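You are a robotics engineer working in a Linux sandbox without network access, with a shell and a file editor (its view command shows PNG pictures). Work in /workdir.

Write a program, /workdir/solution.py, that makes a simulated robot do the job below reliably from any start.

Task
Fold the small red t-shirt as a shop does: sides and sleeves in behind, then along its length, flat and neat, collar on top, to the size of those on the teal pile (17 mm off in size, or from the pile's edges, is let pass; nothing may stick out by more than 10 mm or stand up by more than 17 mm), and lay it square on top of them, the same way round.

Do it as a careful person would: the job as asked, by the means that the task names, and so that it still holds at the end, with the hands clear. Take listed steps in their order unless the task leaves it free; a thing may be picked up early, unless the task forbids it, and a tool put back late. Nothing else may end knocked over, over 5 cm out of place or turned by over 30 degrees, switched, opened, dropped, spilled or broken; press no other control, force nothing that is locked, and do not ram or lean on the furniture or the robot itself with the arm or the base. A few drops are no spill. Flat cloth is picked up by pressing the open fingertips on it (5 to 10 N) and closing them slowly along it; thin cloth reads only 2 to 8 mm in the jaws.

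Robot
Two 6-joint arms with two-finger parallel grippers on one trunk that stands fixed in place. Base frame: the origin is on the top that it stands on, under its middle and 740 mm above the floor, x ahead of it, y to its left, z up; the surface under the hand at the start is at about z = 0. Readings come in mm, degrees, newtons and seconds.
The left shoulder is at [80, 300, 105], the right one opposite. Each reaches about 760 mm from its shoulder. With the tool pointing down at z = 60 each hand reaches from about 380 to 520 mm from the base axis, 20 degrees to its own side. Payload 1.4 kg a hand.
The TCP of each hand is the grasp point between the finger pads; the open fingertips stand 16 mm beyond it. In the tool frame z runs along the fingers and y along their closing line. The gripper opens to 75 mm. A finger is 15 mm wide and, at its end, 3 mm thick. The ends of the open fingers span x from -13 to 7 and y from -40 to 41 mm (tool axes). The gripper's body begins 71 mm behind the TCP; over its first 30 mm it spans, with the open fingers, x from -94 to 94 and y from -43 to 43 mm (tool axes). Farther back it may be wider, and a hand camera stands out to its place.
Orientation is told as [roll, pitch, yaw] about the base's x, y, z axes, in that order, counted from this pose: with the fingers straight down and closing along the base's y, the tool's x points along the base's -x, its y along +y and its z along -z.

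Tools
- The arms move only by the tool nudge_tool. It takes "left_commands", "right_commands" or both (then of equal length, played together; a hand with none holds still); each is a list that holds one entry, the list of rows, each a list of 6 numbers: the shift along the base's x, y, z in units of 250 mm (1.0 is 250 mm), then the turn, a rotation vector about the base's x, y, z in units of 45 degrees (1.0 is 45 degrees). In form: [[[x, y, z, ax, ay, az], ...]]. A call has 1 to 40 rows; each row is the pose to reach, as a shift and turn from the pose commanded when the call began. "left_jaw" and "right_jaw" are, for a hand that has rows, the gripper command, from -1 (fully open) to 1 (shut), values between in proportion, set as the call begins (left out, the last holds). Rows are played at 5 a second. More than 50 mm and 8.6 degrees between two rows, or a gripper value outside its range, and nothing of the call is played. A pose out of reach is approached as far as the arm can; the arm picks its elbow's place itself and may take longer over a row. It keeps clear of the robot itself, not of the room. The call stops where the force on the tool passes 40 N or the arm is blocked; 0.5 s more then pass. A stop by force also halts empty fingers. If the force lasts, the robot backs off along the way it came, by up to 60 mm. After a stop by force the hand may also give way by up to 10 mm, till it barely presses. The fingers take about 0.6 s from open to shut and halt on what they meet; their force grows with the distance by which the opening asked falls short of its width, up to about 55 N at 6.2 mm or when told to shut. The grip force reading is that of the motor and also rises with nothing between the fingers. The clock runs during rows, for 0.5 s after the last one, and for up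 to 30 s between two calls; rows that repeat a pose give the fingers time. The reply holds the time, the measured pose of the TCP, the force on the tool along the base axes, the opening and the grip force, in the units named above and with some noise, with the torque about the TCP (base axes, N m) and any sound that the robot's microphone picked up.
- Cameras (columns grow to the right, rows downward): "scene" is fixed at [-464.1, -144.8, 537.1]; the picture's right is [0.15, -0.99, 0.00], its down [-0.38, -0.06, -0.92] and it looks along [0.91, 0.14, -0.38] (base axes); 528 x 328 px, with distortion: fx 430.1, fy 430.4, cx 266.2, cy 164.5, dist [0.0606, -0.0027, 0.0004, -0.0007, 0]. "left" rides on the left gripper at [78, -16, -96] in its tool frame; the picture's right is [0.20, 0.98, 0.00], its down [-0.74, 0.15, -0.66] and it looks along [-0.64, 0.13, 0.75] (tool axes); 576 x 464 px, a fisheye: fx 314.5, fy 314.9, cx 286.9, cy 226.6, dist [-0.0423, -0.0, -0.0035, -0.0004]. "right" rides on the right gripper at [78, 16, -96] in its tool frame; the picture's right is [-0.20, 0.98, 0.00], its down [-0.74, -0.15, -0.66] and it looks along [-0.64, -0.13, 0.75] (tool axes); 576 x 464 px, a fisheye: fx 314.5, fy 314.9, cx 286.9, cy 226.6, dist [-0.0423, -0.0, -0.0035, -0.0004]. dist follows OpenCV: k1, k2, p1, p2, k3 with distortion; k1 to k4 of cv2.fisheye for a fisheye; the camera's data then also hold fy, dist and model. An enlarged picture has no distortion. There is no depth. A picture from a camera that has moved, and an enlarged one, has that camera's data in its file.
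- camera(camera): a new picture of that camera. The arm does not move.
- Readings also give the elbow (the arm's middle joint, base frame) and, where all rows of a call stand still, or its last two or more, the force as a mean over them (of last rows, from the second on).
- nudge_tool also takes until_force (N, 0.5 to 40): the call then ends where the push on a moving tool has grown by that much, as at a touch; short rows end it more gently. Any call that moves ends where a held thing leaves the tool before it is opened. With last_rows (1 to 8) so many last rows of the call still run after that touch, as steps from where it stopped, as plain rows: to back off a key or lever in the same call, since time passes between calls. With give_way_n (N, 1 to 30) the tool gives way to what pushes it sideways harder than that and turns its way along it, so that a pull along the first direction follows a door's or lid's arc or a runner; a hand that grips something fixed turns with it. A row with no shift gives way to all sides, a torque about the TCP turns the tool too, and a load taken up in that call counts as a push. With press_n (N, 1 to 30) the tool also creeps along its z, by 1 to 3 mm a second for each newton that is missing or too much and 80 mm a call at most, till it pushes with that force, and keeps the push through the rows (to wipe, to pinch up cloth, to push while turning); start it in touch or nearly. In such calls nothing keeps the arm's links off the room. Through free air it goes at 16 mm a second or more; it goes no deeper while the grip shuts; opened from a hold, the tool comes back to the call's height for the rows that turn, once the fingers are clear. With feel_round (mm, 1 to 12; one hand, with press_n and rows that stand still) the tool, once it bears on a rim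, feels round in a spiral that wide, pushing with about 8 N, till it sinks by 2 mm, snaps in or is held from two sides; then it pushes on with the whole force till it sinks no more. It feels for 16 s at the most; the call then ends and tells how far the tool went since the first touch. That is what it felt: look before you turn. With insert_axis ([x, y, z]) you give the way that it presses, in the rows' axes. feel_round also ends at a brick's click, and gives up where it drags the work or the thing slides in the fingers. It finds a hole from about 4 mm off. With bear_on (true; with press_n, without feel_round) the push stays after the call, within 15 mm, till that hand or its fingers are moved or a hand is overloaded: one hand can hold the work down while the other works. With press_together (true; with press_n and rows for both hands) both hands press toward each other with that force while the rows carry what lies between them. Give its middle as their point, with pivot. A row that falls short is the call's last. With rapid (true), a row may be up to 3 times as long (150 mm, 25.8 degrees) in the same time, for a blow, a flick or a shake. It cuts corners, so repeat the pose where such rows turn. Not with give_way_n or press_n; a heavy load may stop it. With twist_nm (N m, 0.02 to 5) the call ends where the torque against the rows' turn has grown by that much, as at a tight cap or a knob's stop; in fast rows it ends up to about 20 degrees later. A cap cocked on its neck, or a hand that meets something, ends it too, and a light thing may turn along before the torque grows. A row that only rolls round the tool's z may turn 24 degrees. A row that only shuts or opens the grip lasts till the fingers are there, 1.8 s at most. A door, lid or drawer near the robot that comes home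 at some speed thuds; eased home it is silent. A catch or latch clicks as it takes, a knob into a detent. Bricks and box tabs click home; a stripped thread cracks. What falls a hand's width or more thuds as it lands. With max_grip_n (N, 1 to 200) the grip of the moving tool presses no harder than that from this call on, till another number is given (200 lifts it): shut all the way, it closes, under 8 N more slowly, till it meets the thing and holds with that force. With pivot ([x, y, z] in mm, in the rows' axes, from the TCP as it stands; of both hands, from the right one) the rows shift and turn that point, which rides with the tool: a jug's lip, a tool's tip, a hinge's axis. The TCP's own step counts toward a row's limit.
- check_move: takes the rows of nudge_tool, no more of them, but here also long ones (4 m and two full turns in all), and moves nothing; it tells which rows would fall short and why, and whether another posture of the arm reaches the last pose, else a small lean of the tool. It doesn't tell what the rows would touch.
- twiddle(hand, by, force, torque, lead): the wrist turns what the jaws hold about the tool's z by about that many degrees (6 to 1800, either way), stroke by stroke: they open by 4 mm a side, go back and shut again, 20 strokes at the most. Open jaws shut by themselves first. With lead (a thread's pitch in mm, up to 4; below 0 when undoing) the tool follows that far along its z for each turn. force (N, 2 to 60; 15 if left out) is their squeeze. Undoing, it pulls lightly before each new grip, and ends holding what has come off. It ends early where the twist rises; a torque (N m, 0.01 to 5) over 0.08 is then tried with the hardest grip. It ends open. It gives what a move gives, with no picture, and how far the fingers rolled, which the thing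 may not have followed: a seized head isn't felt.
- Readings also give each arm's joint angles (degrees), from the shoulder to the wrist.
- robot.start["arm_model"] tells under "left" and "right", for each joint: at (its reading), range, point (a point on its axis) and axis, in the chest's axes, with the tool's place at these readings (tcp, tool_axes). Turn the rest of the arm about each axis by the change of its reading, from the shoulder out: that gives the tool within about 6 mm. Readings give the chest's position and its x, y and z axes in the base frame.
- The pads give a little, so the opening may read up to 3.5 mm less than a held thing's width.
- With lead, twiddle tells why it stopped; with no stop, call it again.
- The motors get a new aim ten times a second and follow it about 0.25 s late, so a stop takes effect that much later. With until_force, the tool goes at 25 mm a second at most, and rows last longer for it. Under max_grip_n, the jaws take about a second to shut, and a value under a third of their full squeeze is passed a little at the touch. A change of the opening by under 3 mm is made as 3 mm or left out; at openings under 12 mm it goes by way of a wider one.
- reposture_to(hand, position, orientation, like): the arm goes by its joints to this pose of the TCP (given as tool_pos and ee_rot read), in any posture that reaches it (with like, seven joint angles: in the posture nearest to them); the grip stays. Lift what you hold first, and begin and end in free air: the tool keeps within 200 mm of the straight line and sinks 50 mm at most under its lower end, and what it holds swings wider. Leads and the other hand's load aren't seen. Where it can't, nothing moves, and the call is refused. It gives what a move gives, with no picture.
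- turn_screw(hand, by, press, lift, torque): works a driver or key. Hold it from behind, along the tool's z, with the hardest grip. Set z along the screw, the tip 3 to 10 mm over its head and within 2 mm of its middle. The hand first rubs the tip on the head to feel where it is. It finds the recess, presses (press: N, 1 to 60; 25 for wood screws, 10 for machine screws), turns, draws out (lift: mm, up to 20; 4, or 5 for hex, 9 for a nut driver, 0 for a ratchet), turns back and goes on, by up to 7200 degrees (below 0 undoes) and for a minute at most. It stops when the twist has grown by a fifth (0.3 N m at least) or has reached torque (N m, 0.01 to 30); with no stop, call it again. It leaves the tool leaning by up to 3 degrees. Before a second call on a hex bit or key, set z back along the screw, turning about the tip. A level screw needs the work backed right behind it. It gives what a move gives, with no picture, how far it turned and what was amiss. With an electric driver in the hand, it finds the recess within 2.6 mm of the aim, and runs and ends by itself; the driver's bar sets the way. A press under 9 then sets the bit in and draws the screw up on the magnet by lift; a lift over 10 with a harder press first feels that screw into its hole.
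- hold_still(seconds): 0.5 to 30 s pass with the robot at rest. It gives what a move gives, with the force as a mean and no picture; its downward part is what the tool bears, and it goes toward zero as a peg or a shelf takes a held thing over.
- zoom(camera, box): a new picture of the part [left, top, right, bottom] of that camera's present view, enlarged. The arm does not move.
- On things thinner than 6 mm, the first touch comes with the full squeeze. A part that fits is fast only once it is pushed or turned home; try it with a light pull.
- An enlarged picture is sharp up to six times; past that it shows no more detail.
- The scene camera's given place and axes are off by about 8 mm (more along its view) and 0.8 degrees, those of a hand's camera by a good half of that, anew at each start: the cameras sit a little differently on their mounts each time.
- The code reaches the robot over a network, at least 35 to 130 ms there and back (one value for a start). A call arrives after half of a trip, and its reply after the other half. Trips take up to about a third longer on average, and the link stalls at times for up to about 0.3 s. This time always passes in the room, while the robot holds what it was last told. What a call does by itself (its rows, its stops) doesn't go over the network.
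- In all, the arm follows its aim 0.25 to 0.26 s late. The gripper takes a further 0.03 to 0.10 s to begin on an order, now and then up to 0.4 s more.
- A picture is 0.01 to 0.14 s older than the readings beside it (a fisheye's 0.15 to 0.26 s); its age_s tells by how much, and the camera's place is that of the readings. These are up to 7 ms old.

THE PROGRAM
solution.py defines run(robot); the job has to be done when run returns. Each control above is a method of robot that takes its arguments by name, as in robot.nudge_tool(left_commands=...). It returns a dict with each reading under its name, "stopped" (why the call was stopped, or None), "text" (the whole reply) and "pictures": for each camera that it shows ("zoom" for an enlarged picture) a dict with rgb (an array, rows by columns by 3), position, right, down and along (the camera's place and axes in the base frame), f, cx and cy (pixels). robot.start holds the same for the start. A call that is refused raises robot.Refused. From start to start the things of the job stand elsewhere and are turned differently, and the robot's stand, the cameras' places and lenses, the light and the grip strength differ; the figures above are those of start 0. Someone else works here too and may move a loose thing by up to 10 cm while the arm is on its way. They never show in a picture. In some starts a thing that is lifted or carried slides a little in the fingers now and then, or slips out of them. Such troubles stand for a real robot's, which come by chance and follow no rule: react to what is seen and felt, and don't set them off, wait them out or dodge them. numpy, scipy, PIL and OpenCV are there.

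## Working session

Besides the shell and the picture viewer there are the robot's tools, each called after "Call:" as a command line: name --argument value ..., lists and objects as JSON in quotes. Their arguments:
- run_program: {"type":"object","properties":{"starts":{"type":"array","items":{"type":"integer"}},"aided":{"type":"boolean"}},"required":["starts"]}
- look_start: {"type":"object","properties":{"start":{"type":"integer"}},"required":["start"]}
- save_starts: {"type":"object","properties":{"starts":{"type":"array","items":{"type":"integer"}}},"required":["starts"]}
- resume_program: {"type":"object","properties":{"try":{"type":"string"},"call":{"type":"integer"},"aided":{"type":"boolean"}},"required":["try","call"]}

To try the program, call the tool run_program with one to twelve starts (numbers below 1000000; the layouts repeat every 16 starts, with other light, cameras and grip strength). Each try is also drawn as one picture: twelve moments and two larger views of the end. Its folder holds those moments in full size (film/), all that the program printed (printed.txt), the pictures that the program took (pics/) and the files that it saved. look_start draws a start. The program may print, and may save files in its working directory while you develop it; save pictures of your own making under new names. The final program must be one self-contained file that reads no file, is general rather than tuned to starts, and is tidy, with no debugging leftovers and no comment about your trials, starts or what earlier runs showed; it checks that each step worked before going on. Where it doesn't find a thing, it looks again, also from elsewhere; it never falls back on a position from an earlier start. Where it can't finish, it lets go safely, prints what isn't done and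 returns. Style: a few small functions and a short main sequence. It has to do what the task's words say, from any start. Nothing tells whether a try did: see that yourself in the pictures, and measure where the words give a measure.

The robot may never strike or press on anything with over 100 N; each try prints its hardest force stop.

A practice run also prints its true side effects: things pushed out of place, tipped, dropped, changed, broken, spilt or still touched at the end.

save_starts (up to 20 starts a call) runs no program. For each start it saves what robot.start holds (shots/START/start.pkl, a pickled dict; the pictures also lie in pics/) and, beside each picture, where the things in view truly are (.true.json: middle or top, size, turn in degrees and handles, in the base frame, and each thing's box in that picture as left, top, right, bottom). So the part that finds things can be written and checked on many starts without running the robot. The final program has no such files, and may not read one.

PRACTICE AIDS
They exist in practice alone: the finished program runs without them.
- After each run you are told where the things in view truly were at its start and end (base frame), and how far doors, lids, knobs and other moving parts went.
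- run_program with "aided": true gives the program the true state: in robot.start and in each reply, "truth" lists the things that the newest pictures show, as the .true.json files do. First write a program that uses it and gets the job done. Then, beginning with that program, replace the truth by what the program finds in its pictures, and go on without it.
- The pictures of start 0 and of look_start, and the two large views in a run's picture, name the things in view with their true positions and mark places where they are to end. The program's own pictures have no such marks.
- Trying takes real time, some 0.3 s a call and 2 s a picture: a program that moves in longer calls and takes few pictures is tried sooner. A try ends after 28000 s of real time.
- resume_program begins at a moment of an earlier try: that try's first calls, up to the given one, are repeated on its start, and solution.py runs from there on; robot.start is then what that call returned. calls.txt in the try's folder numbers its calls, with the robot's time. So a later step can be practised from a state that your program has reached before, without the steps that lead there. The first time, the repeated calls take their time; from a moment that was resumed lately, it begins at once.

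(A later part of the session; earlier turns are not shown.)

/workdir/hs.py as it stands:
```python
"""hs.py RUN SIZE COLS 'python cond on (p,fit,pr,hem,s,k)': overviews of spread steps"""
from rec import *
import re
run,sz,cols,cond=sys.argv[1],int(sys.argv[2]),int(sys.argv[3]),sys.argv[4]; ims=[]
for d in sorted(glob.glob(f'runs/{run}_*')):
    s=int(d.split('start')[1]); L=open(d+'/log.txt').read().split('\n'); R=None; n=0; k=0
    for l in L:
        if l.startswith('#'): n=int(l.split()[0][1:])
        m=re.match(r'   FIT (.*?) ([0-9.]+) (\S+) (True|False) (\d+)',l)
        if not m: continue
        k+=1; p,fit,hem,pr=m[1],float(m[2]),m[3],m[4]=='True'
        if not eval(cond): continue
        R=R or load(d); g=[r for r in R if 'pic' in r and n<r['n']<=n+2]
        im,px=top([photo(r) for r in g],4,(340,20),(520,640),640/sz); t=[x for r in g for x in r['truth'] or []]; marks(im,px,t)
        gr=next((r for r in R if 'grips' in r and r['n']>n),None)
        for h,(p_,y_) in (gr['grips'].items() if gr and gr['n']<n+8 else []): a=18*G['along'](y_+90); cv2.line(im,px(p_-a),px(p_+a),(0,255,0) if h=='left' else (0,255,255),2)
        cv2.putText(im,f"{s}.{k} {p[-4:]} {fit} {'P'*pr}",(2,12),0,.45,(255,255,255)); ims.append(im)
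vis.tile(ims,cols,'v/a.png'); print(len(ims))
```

View /workdir/v/a.png

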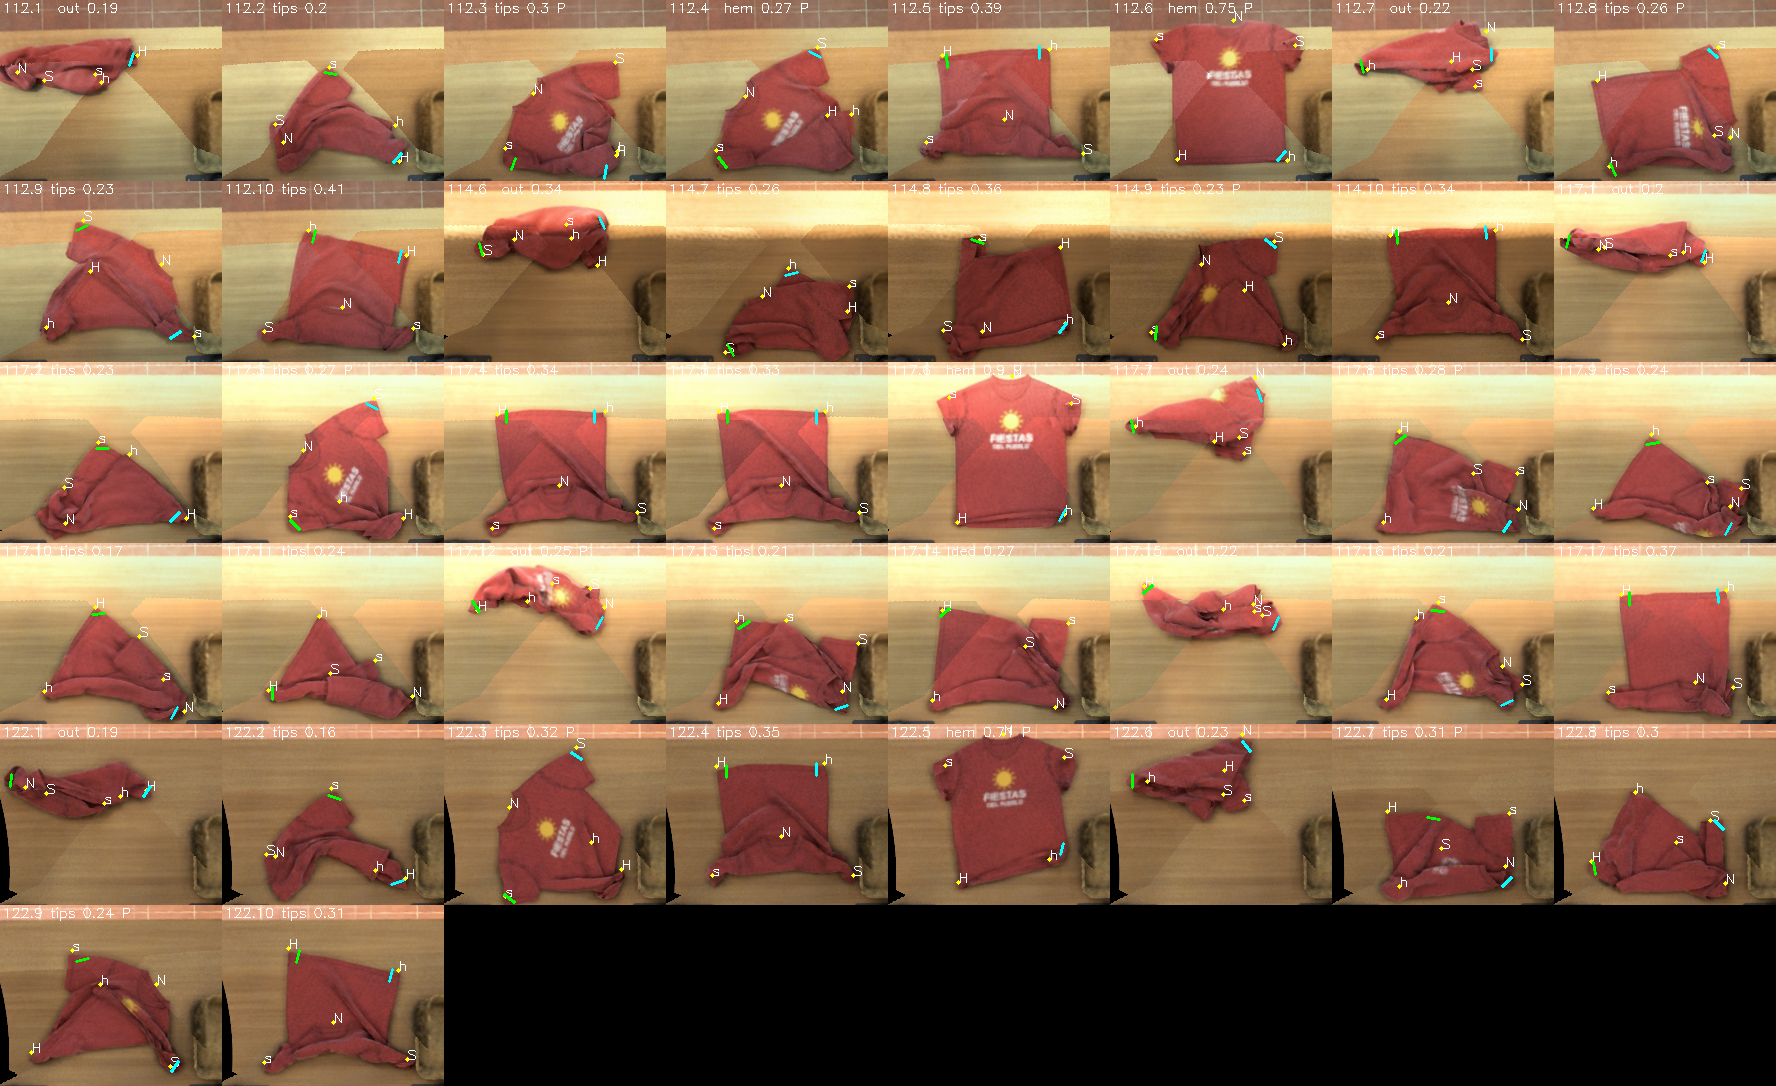

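```bash
cd /workdir && python3 hs.py 037 222 8 "(s==113 and 1<k<5) or (s==114 and k<4) or (s==115 and k<10 and k!=4) or (s in(116,119,120) and k<4) or (s==118 and k<6) or (s==121 and k in(1,4,9,10,11,12)) or (s==123 and k<5) or (s==119 and 6<k<10) or (s==120 and 6<k<11)"
```

```text
45
```

View /workdir/v/a.png

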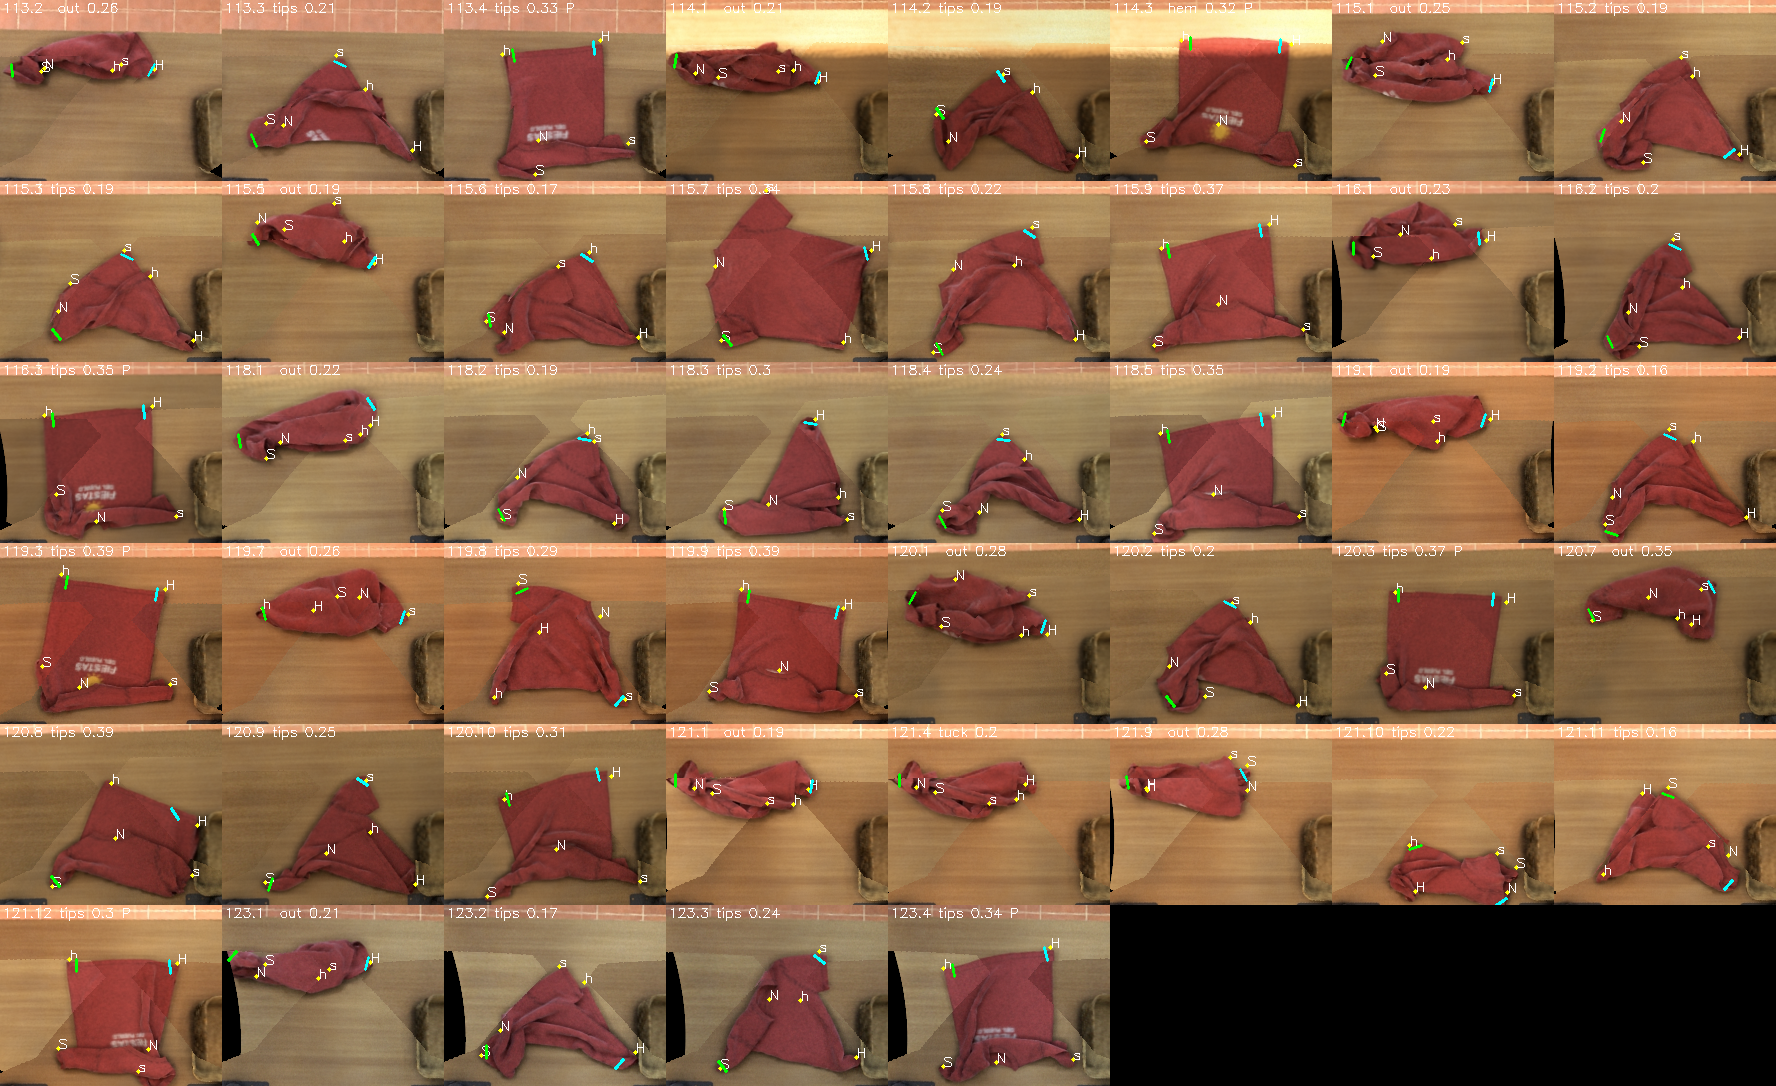

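```bash
cd /workdir && ls src && wc -l src/*.py && cat src/g_spread.py && cat src/i_main.py
```

```text
a_arm.py
b_see.py
c_find.py
d_rig.py
e_grip.py
f_things.py
g_spread.py
h_fold.py
i_main.py
z_dev.py
  116 src/a_arm.py
  170 src/b_see.py
  185 src/c_find.py
  152 src/d_rig.py
  104 src/e_grip.py
  133 src/f_things.py
  152 src/g_spread.py
  184 src/h_fold.py
   61 src/i_main.py
   50 src/z_dev.py
 1307 total


# ---------------------------------------------------------------- spreading the shirt

NEAR = 150    # the shirt is laid out up to this x
SPREADS = 12


def trail(rig, hand):
    """Let the shirt hang from this hand and draw it out leftward across the table."""
    here = rig.place(hand)
    path = [(400, -220, 570), (420, -120, 440)] if hand == "right" else [(400, -100, 540), (420, -50, 420)]
    path += [(420, 60, 250), (410, 220, 90)]
    rig.carry({hand: [raised(hand, np.r_[here, rig.aim[hand]], max(200, here[2]))] + [(*p, heading(p - base(hand))) for p in path]})
    check_hold(rig, [hand])
    let_go(rig, [hand])


def within(basket, points, margin=0):
    return np.all(np.abs(basket.local(points)) < BASKET / 2 + margin, axis=-1)


def take_out(rig):
    """Lift the shirt out of the basket by the tip that sticks out of the heap, the fingers' steep side to the wall."""
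    for deeper in 0, 4, 9, 16, 24, 34:
        photos = rig.look_at("right", UNLOADING.origin)
        basket, shirt = find_basket(photos) or UNLOADING, Shirt(photos, 20)
        if within(basket, shirt.points).sum() < 1200:
            return
        spot, out = shirt.flap()
        room = BASKET / 2 - 44 - deeper
        spot = basket(*np.clip(basket.local(spot), -room, room))
        try:
            pinch(rig, {"right": np.r_[spot, TOUCH, wrap(out + 180), 22 * along(out)]}, 40, 5)
            return trail(rig, "right")
        except Failed as failure:
            note("   FAILED", failure)
            release(rig)
    raise Failed("the shirt is still in the basket")


def lay_out(rig, yaws, neatly):
    """Draw the shirt taut between the hands, let it hang beyond the table's far edge, and draw it onto the table."""
    def move(*legs):
        rig.carry({hand: [(x, SIDE[hand] * width / 2 + (x < 450) * max(width / 2 - 160, 0), z, yaws[hand], 0, SIDE[hand] * np.clip((330 - width) / 3, 0, 25))
                          for x, width, z in legs] for hand in HANDS})
        check_hold(rig, HANDS)
        return np.linalg.norm(rig.place("left") - rig.place("right"))

    span = np.clip(np.linalg.norm(rig.place("left") - rig.place("right")) - 15, 230, 420)
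    span = move((450, span, 290), (560, span, 420))
    for _ in range(7):
        before, span = span, move((560, span + 44, 420))
        if span < before + 24:
            break
    note("   TAUT", round(before), round(span))
    span = 0.98 * span - 6
    legs = (640, span, 410), (640, span, 200), (500, span, 100)
    if neatly and span < 340:
        move(*legs, (260, span, 60), (NEAR + 10, min(span, 310), TOUCH + 14))
        let_go(rig, HANDS, 40, np.array([-22, 0, 22]))
    else:
        move(*legs, (400, min(span, 420), 105), (290, min(span, 380), 110), (NEAR, min(span, 280), 75))
        let_go(rig, HANDS)


def lay_by_tips(rig, tips, deeper):
    """Pinch across these (spot, heading) tips and lay the shirt out with them pointing apart."""
    twists = {hand: wrap(90 * SIDE[hand] - out) for hand, (_, out) in tips.items()}

    def grip(hand, lean):
        spot, out = tips[hand]
        return grip_at(rig, hand, spot - deeper * along(out), out + 90, twists[hand], (lean - 8) * along(out))

    grips = grip_pair(rig, grip)
    pinch(rig, grips)
    lay_out(rig, {hand: grips[hand][3] + twists[hand] for hand in HANDS}, False)


def lay_by_hem(rig, shirt, hem, deeper):
    """Pinch the hem's corners and lay the shirt out from them."""
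    facing = 1 if abs(hem.angle) < 90 else -1
    twist = wrap(90 - 90 * facing - hem.angle)

    def grip(hand, lean):
        side = facing * SIDE[hand]
        spot = shirt.edge(shirt.corner(hem, side) + hem.axes @ [40, -24 * side], hem.angle + 180) + hem.axes @ [10 + deeper, 0]
        return grip_at(rig, hand, spot, hem.angle, twist, hem.axes @ [-6, lean * side])

    grips = grip_pair(rig, grip)
    pinch(rig, grips, 28 + 2 * deeper)
    lay_out(rig, {hand: grips[hand][3] + twist for hand in HANDS}, True)


def draw_out(rig, shirt, hand, deeper, bearing=100):
    """Lift the shirt by its outermost tip on this hand's side, so that it untwists, and draw it out leftward."""
    spot, out = shirt.tip(shirt.points @ along(bearing * SIDE[hand]))
    pinch(rig, {hand: grip_at(rig, hand, spot - deeper * along(out), out + 90)})
    trail(rig, hand)


def better_hold(rig, past, deeper):
    """One step toward a flat shirt. The past steps, and this one, are "folded", "drawn out", "by tips", "by hem", "stuck" or "flat"."""
    shirt = overview(rig)
    fit, frame = fit_outline(shirt.mask)
    hem = None if past[-1] == "drawn out" else frame if fit > 0.45 else shirt.hem()
    note("   FIT", past[-1], round(fit, 2), hem and I([*hem.origin, hem.angle]), shirt.shows_print, len(shirt.points) * 4)
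    if within(PARKING, shirt.points).mean() > 0.4:
        take_out(rig)
        return "drawn out"
    free = shirt.points[~within(PARKING, shirt.points, 30)]
    usable = hem and abs(abs(hem.angle) - 90) > 45 and not any(within(PARKING, shirt.corner(hem, side), 6) for side in (1, -1))
    whole, shirt.points = shirt.points, free
    if past[-1] == "folded":
        draw_out(rig, shirt, "left", deeper, 50)
    elif past[-1] == "stuck":
        draw_out(rig, shirt, HANDS[past.count("stuck") % 2 == 0], deeper)
    elif fit > 0.45 and shirt.shows_print:
        draw_out(rig, shirt, "right", deeper)
    elif fit > 0.74 - 0.03 * past[-3:-1].count("by hem") and abs(frame.angle) < 8 and frame.near(Frame((NEAR - 8, 0), 0), 35, 8):
        return "flat"
    elif usable and past[-3:] != 3 * ["by hem"]:
        shirt.points = whole
        lay_by_hem(rig, shirt, hem, deeper)
        return "by hem"
    elif "drawn out" not in past[-4:] or past[-3:] == 3 * ["by hem"]:
        draw_out(rig, shirt, "left", deeper)
    else:
        if hem or past[-1] == "drawn out":
            longest = max(range(45, 136, 5), key=lambda angle: np.ptp(shirt.points @ along(angle)))
            tips = {hand: shirt.tip(SIDE[hand] * shirt.points @ along(longest)) for hand in HANDS}
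        else:
            tips, apex = {hand: shirt.tip(shirt.points @ along(115 * SIDE[hand])) for hand in HANDS}, shirt.tip(shirt.points[:, 0])
            tips[min(HANDS, key=lambda hand: np.linalg.norm(tips[hand][0] - apex[0]))] = apex
        lay_by_tips(rig, tips, deeper)
        return "by tips"
    return "drawn out"


def spread(rig, state):
    """Lay the shirt out again and again by better corners till it lies flat, face down, with its hem toward the robot."""
    past = [state]
    for _ in range(SPREADS):
        move_basket(rig, PARKING.origin, PARKING)
        try:
            past.append(insist(better_hold, rig, past))
        except Failed as failure:
            note("   FAILED", failure)
            past.append("drawn out" if release(rig) else "stuck")
        if past[-1] == "flat":
            return
    raise Failed("the shirt would not lie flat")


# ---------------------------------------------------------------- the job

FOLDS = 2
import os
_k = int(os.getcwd().split("start")[-1]) if "start" in os.getcwd() else 0
_du, _chest = ((8, 176), (24, 168), (16, 168))[_k % 3]
V = {"arc": (115, 140)[_k // 2 % 2], "hem": 180, "chest": _chest, "second": (14, 24)[_k // 4 % 2], "lift": (45, 62)[_k % 2], "wad": 36,
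     1: dict(hem_u=60, hem_du=0, u=285, du=_du, open=28), -1: dict(hem_u=60, hem_du=0, u=300, du=_du, open=28)}


def fold(rig):
    """Spread the shirt and fold it on the table; where that does not come out neat, begin again."""
    state = "drawn out"
    for attempt in range(FOLDS):
        try:
            spread(rig, state)
            fold_sides(rig)
            flatten(rig, 0, 30, 1)
            insist(fold_across, rig)
            check_size(close_look(rig), 20, (223, 198), (30, 28))
            return flatten(rig, 0, 34, 2)
        except Failed as failure:
            note("   FAILED FOLD", failure)
            print("Folding failed:", failure)
            state = "drawn out" if release(rig) else "folded"
    raise Failed("it would not fold neatly")


@contextmanager
def reported(rig, undone):
    """Where the enclosed steps fail, let go safely and say what is not done."""
    try:
        yield
    except Failed as failure:
        note("   FAILED JOB", undone, failure)
        print(f"{undone}: {failure}")
        release(rig)


def run(robot):
    rig, basket_home, pile_home = Rig(robot), None, None
    with reported(rig, "The shirt does not lie neatly folded on the pile"):
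        calibrate(rig)
        basket_home = move_basket(rig, (330, -170), UNLOADING)
        pile_home, cleared = clear_pile(rig)
        take_out(rig)
        fold(rig)
        pile = rig.search("left", cleared.origin, find_pile)
        if not pile.near(cleared, 30, 15):    # someone has given it a new place
            pile_home = pile
        stack(rig, pile)
    if pile_home:
        with reported(rig, "The pile is not back in its place"):
            return_pile(rig, pile_home)
    if basket_home:
        with reported(rig, "The basket is not back in its place"):
            move_basket(rig, PARKING.origin, basket_home)
    with suppress(Failed):
        rig.withdraw(HANDS)
```

```bash
cd /workdir && cat src/c_find.py
```

```text
# ---------------------------------------------------------------- basket and pile

BASKET, RIM, RIM_CONTRAST = np.array([215.0, 233.0]), 55, 0.025
PILE, PILE_TOP = np.array([223.0, 185.0]), 42


class Frame:
    """Level axes: u along a heading from an origin, v to its left."""

    def __init__(self, origin, angle):
        self.origin, self.angle, self.axes = np.array(origin, float), wrap(angle), turn(Z, angle)[:2, :2]

    def __call__(self, u, v):
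        return self.origin + self.axes @ [u, v]

    def local(self, points):
        return (points[..., :2] - self.origin) @ self.axes

    def near(self, other, distance, angle):
        return np.linalg.norm(self.origin - other.origin) < distance and abs(wrap(self.angle - other.angle)) < angle


def find_basket(photos):
    """The frame of the rim, a thin light ridge on all four sides; None if it is not in view."""
    points, total, count = grid((320, -200), (700, 820), RIM), 0, 1e-6
    for photo in photos:
        rgb, clear = photo.sample(points)
        clear &= ~is_red(rgb) & (unit(photo.eye - points)[..., 2] > 0.7)
        light = np.log(rgb.sum(-1) + 30) * clear
        total += clear * np.clip(light - cv2.GaussianBlur(light, (0, 0), 3) / (cv2.GaussianBlur(clear * 1.0, (0, 0), 3) + 1e-6), -0.1, 0.1)
        count += clear
    relief, local, best = (total / count).astype(np.float32), grid((0, 0), (322, 322), 0)[..., :2] + 1, (RIM_CONTRAST, None)
    for yaw in range(-44, 45, 2):
        u, v = np.moveaxis(Frame((0, 0), yaw).local(local), -1, 0)
        walls = []
        for out, aside, size in (u, v, BASKET[0]), (-u, v, BASKET[0]), (v, u, BASKET[1]), (-v, u, BASKET[1]):
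            depth = np.where(np.abs(aside) < 88, size / 2 - out, -99)
            band = np.exp(-(depth / 3.5) ** 2) - np.exp(-((np.abs(depth) - 10) / 7) ** 2) / 4
            walls.append(cv2.matchTemplate(relief, band.astype(np.float32), cv2.TM_CCORR) / band[band > 0].sum())
        fit = np.average(np.sort(walls, axis=0), axis=0, weights=(3, 3, 1, 1))
        r, c = np.unravel_index(fit.argmax(), fit.shape)
        if fit[r, c] > best[0]:
            best = fit[r, c], Frame(points[r + 80, c + 80, :2], yaw)
    note("   BASKET", round(float(best[0]), 3), best[1] and I([*best[1].origin, best[1].angle]))
    return best[1]


def find_pile(photos, test=is_teal, z=PILE_TOP - 10):
    """The frame of the pile, with u from its collar to its fold; None if it is not in full view."""
    points = grid((320, 320), (700, 1100), z)
    top = patch(vote(photos, points, test)[0])
    if not top.any():
        return None
    centre, size, yaw = cv2.minAreaRect(points[top][:, :2].astype(np.float32))
    note("   PILE", I(centre), round((yaw + 40) % 90 - 40), I(size))
    if np.abs(np.sort(size)[::-1] - PILE).max() > 35:
        return None
    return Frame(centre, (yaw + 40) % 90 - 40)


def find_stack(photos):
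    """The same where the red shirt may lie on top."""
    return find_pile(photos, lambda rgb: is_teal(rgb) | is_red(rgb), PILE_TOP + 10) or find_pile(photos)


def dragged(photos, pile):
    """How far the pile's top shirt lies ahead of this frame, by its fold as the hands see it while they hold the red one."""
    points, shifts = grid(pile(PILE[0] / 2, 0), (150, 240), PILE_TOP - 10), []
    for photo in photos:
        u, v = pile.local(points[patch(is_teal(photo.sample(points)[0]))]).T
        u = u[np.abs(SIDE[photo.hand] * v - 65) < 15]
        if len(u) > 20:
            shifts.append(u.max() + 3 - PILE[0] / 2)
    note("   PILE dragged", I(shifts))
    return np.clip(np.mean(shifts), 0, 45) if shifts else 0


# ---------------------------------------------------------------- the shirt's outline

VIEW = (350, 40), (640, 1080)
TABLE = grid(*VIEW, 0)
HALF = np.array([(0, 160), (266, 160), (255, 180), (362, 205), (405, 122), (430, 55), (418, 0)], float)
OUTLINE = np.vstack([HALF, HALF[-2::-1] * [1, -1]])    # u from the hem to the collar, v to the left of that


class Shirt:
    """The red cloth as these pictures show it at this height."""

    def __init__(self, photos, z=4):
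        red = vote(photos, grid(*VIEW, z), is_red)[0]
        self.mask = patch(red)
        self.points = TABLE[self.mask][:, :2]
        self.shows_print = np.count_nonzero(cv2.erode(self.mask.astype(np.uint8), np.ones((7, 7))) & ~red) > 150

    def tip(self, far):
        """The spot at which to pinch the tip where far is greatest, and the heading in which that tip points."""
        tip = self.points[far.argmax()]
        away = np.linalg.norm(self.points - tip, axis=1)
        return self.points[away < 32].mean(0), heading(tip - self.points[away < 70].mean(0))

    def flap(self):
        """The tip that sticks out farthest from the bulk of the cloth."""
        depth = depth_in(self.mask)
        return self.tip(-depth_in(depth >= min(44, 0.7 * depth.max()))[self.mask])

    def edge(self, start, angle):
        """The point where the cloth ends on the way from start along this heading."""
        u, v = Frame(start, angle).local(self.points).T
        return start + along(angle) * (u[np.abs(v) < 5].max(initial=0) + 1)

    def corner(self, hem, side):
        """The hem's corner on this side of its frame."""
        u, v = hem.local(self.points).T
        return self.points[(side * v - u - 99 * (u > 70)).argmax()]

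    def axis(self):
        """The frame that runs from the folded cloth's near end along its middle, and the cloth's length."""
        x = self.points[:, 0]
        inner = self.points[np.abs(x - x.mean()) < 0.35 * np.ptp(x)]
        frame = Frame(inner.mean(0), heading([1, np.polyfit(*inner.T, 1)[0]]))
        u = frame.local(self.points)[:, 0]
        return Frame(frame(u.min(), 0), frame.angle), np.ptp(u)

    def hem(self):
        """The frame of a stretch of the outline that runs like the hem and the two sides; None if there is none."""
        outline = cv2.findContours(self.mask.astype(np.uint8), cv2.RETR_EXTERNAL, cv2.CHAIN_APPROX_NONE)[0][0]
        columns, rows = cv2.approxPolyDP(outline, 2, True)[:, 0].T
        outline = np.append(TABLE[rows, columns, :2] @ [1, 1j], TABLE[rows[0], columns[0], :2] @ [1, 1j])
        run, best = np.r_[0, np.cumsum(np.abs(np.diff(outline)))], (12.5, None)
        for width in (290, 305, 320):
            way = np.linspace(0, 280 + width, 60)
            model = np.interp(way, [0, 140, 140 + width, 280 + width], np.array([140, 0, 0, 140]) + 0.5j * width * np.array([1, 1, -1, -1]))
            parts = np.interp(np.arange(0, run[-1], 4)[:, None] + way, run, outline, period=run[-1])
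            turns = np.exp(1j * np.angle(parts @ (model - model.mean()).conj()))
            origins = parts - turns[:, None] * model
            k = origins.std(1).argmin()
            if origins[k].std() < best[0]:
                best = origins[k].std(), Frame((origins[k].mean().real, origins[k].mean().imag), np.angle(turns[k], deg=True))
        return best[1]


def depth_in(mask, step=2.0):
    """How far each cell lies inside the mask; below zero outside it."""
    inside, outside = (cv2.distanceTransform(m.astype(np.uint8), cv2.DIST_L2, 5) for m in (mask, ~mask))
    return step * np.where(mask, inside - 0.5, 0.5 - outside)


def shape_depth(points, frame):
    """How far each of a grid's points lies inside the flat shirt in this frame."""
    corners = (OUTLINE @ frame.axes.T + frame.origin - points[0, 0, :2]) / (points[1, 0, 0] - points[0, 0, 0])
    mask = cv2.fillPoly(np.zeros(points.shape[:2], np.uint8), [np.round(16 * corners[:, ::-1]).astype(np.int32)], 1, shift=4)
    return depth_in(mask > 0, points[1, 0, 0] - points[0, 0, 0])


def fit_outline(mask, part=lambda u, v: True, about=0.0):
    """The frame in which this part of the flat shirt's outline best follows the mask's edge, and how well (up to 1)."""
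    points, best = grid((2, 2), (964, 964), 0, 4.0), (-1, None)
    image = np.pad(cv2.resize(mask.astype(np.float32), None, fx=0.5, fy=0.5, interpolation=cv2.INTER_AREA), 120)

    def trial(angle):
        frame = Frame((0, 0), angle)
        depth = shape_depth(points, frame)
        edge = depth * np.exp(-(depth / 12) ** 2) * part(*np.moveaxis(frame.local(points), -1, 0))
        fit = cv2.matchTemplate(image, edge.astype(np.float32), cv2.TM_CCORR) / edge[edge > 0].sum()
        r, c = np.unravel_index(fit.argmax(), fit.shape)
        return fit[r, c], Frame(TABLE[0, 0, :2] + [4 * r + 1, 4 * c + 1], angle)

    best = max(map(trial, about + np.arange(-18, 19, 6)), key=lambda t: t[0])
    return max(map(trial, best[1].angle + np.arange(-4, 4.1, 0.5)), key=lambda t: t[0])


def heights(photos, centre, size, levels):
    """The height of the cloth over a grid: the level at which its weave looks alike in all pictures."""
    likeness = []
    for z in levels:
        weaves = []
        for photo in photos:
            rgb, clear = photo.sample(grid(centre, size, z))
            light = np.log(rgb.sum(-1) + 20)
            weave = cv2.GaussianBlur(light, (0, 0), 0.5) - cv2.GaussianBlur(light, (0, 0), 2.5)
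            weaves.append(clear * weave / np.sqrt(cv2.GaussianBlur(weave ** 2, (0, 0), 2) + 2e-5))
        likeness.append(cv2.GaussianBlur(sum(weaves) ** 2 - sum(weave ** 2 for weave in weaves), (0, 0), 4))
    return cv2.medianBlur(levels[np.argmax(likeness, 0)].astype(np.float32), 5)
```

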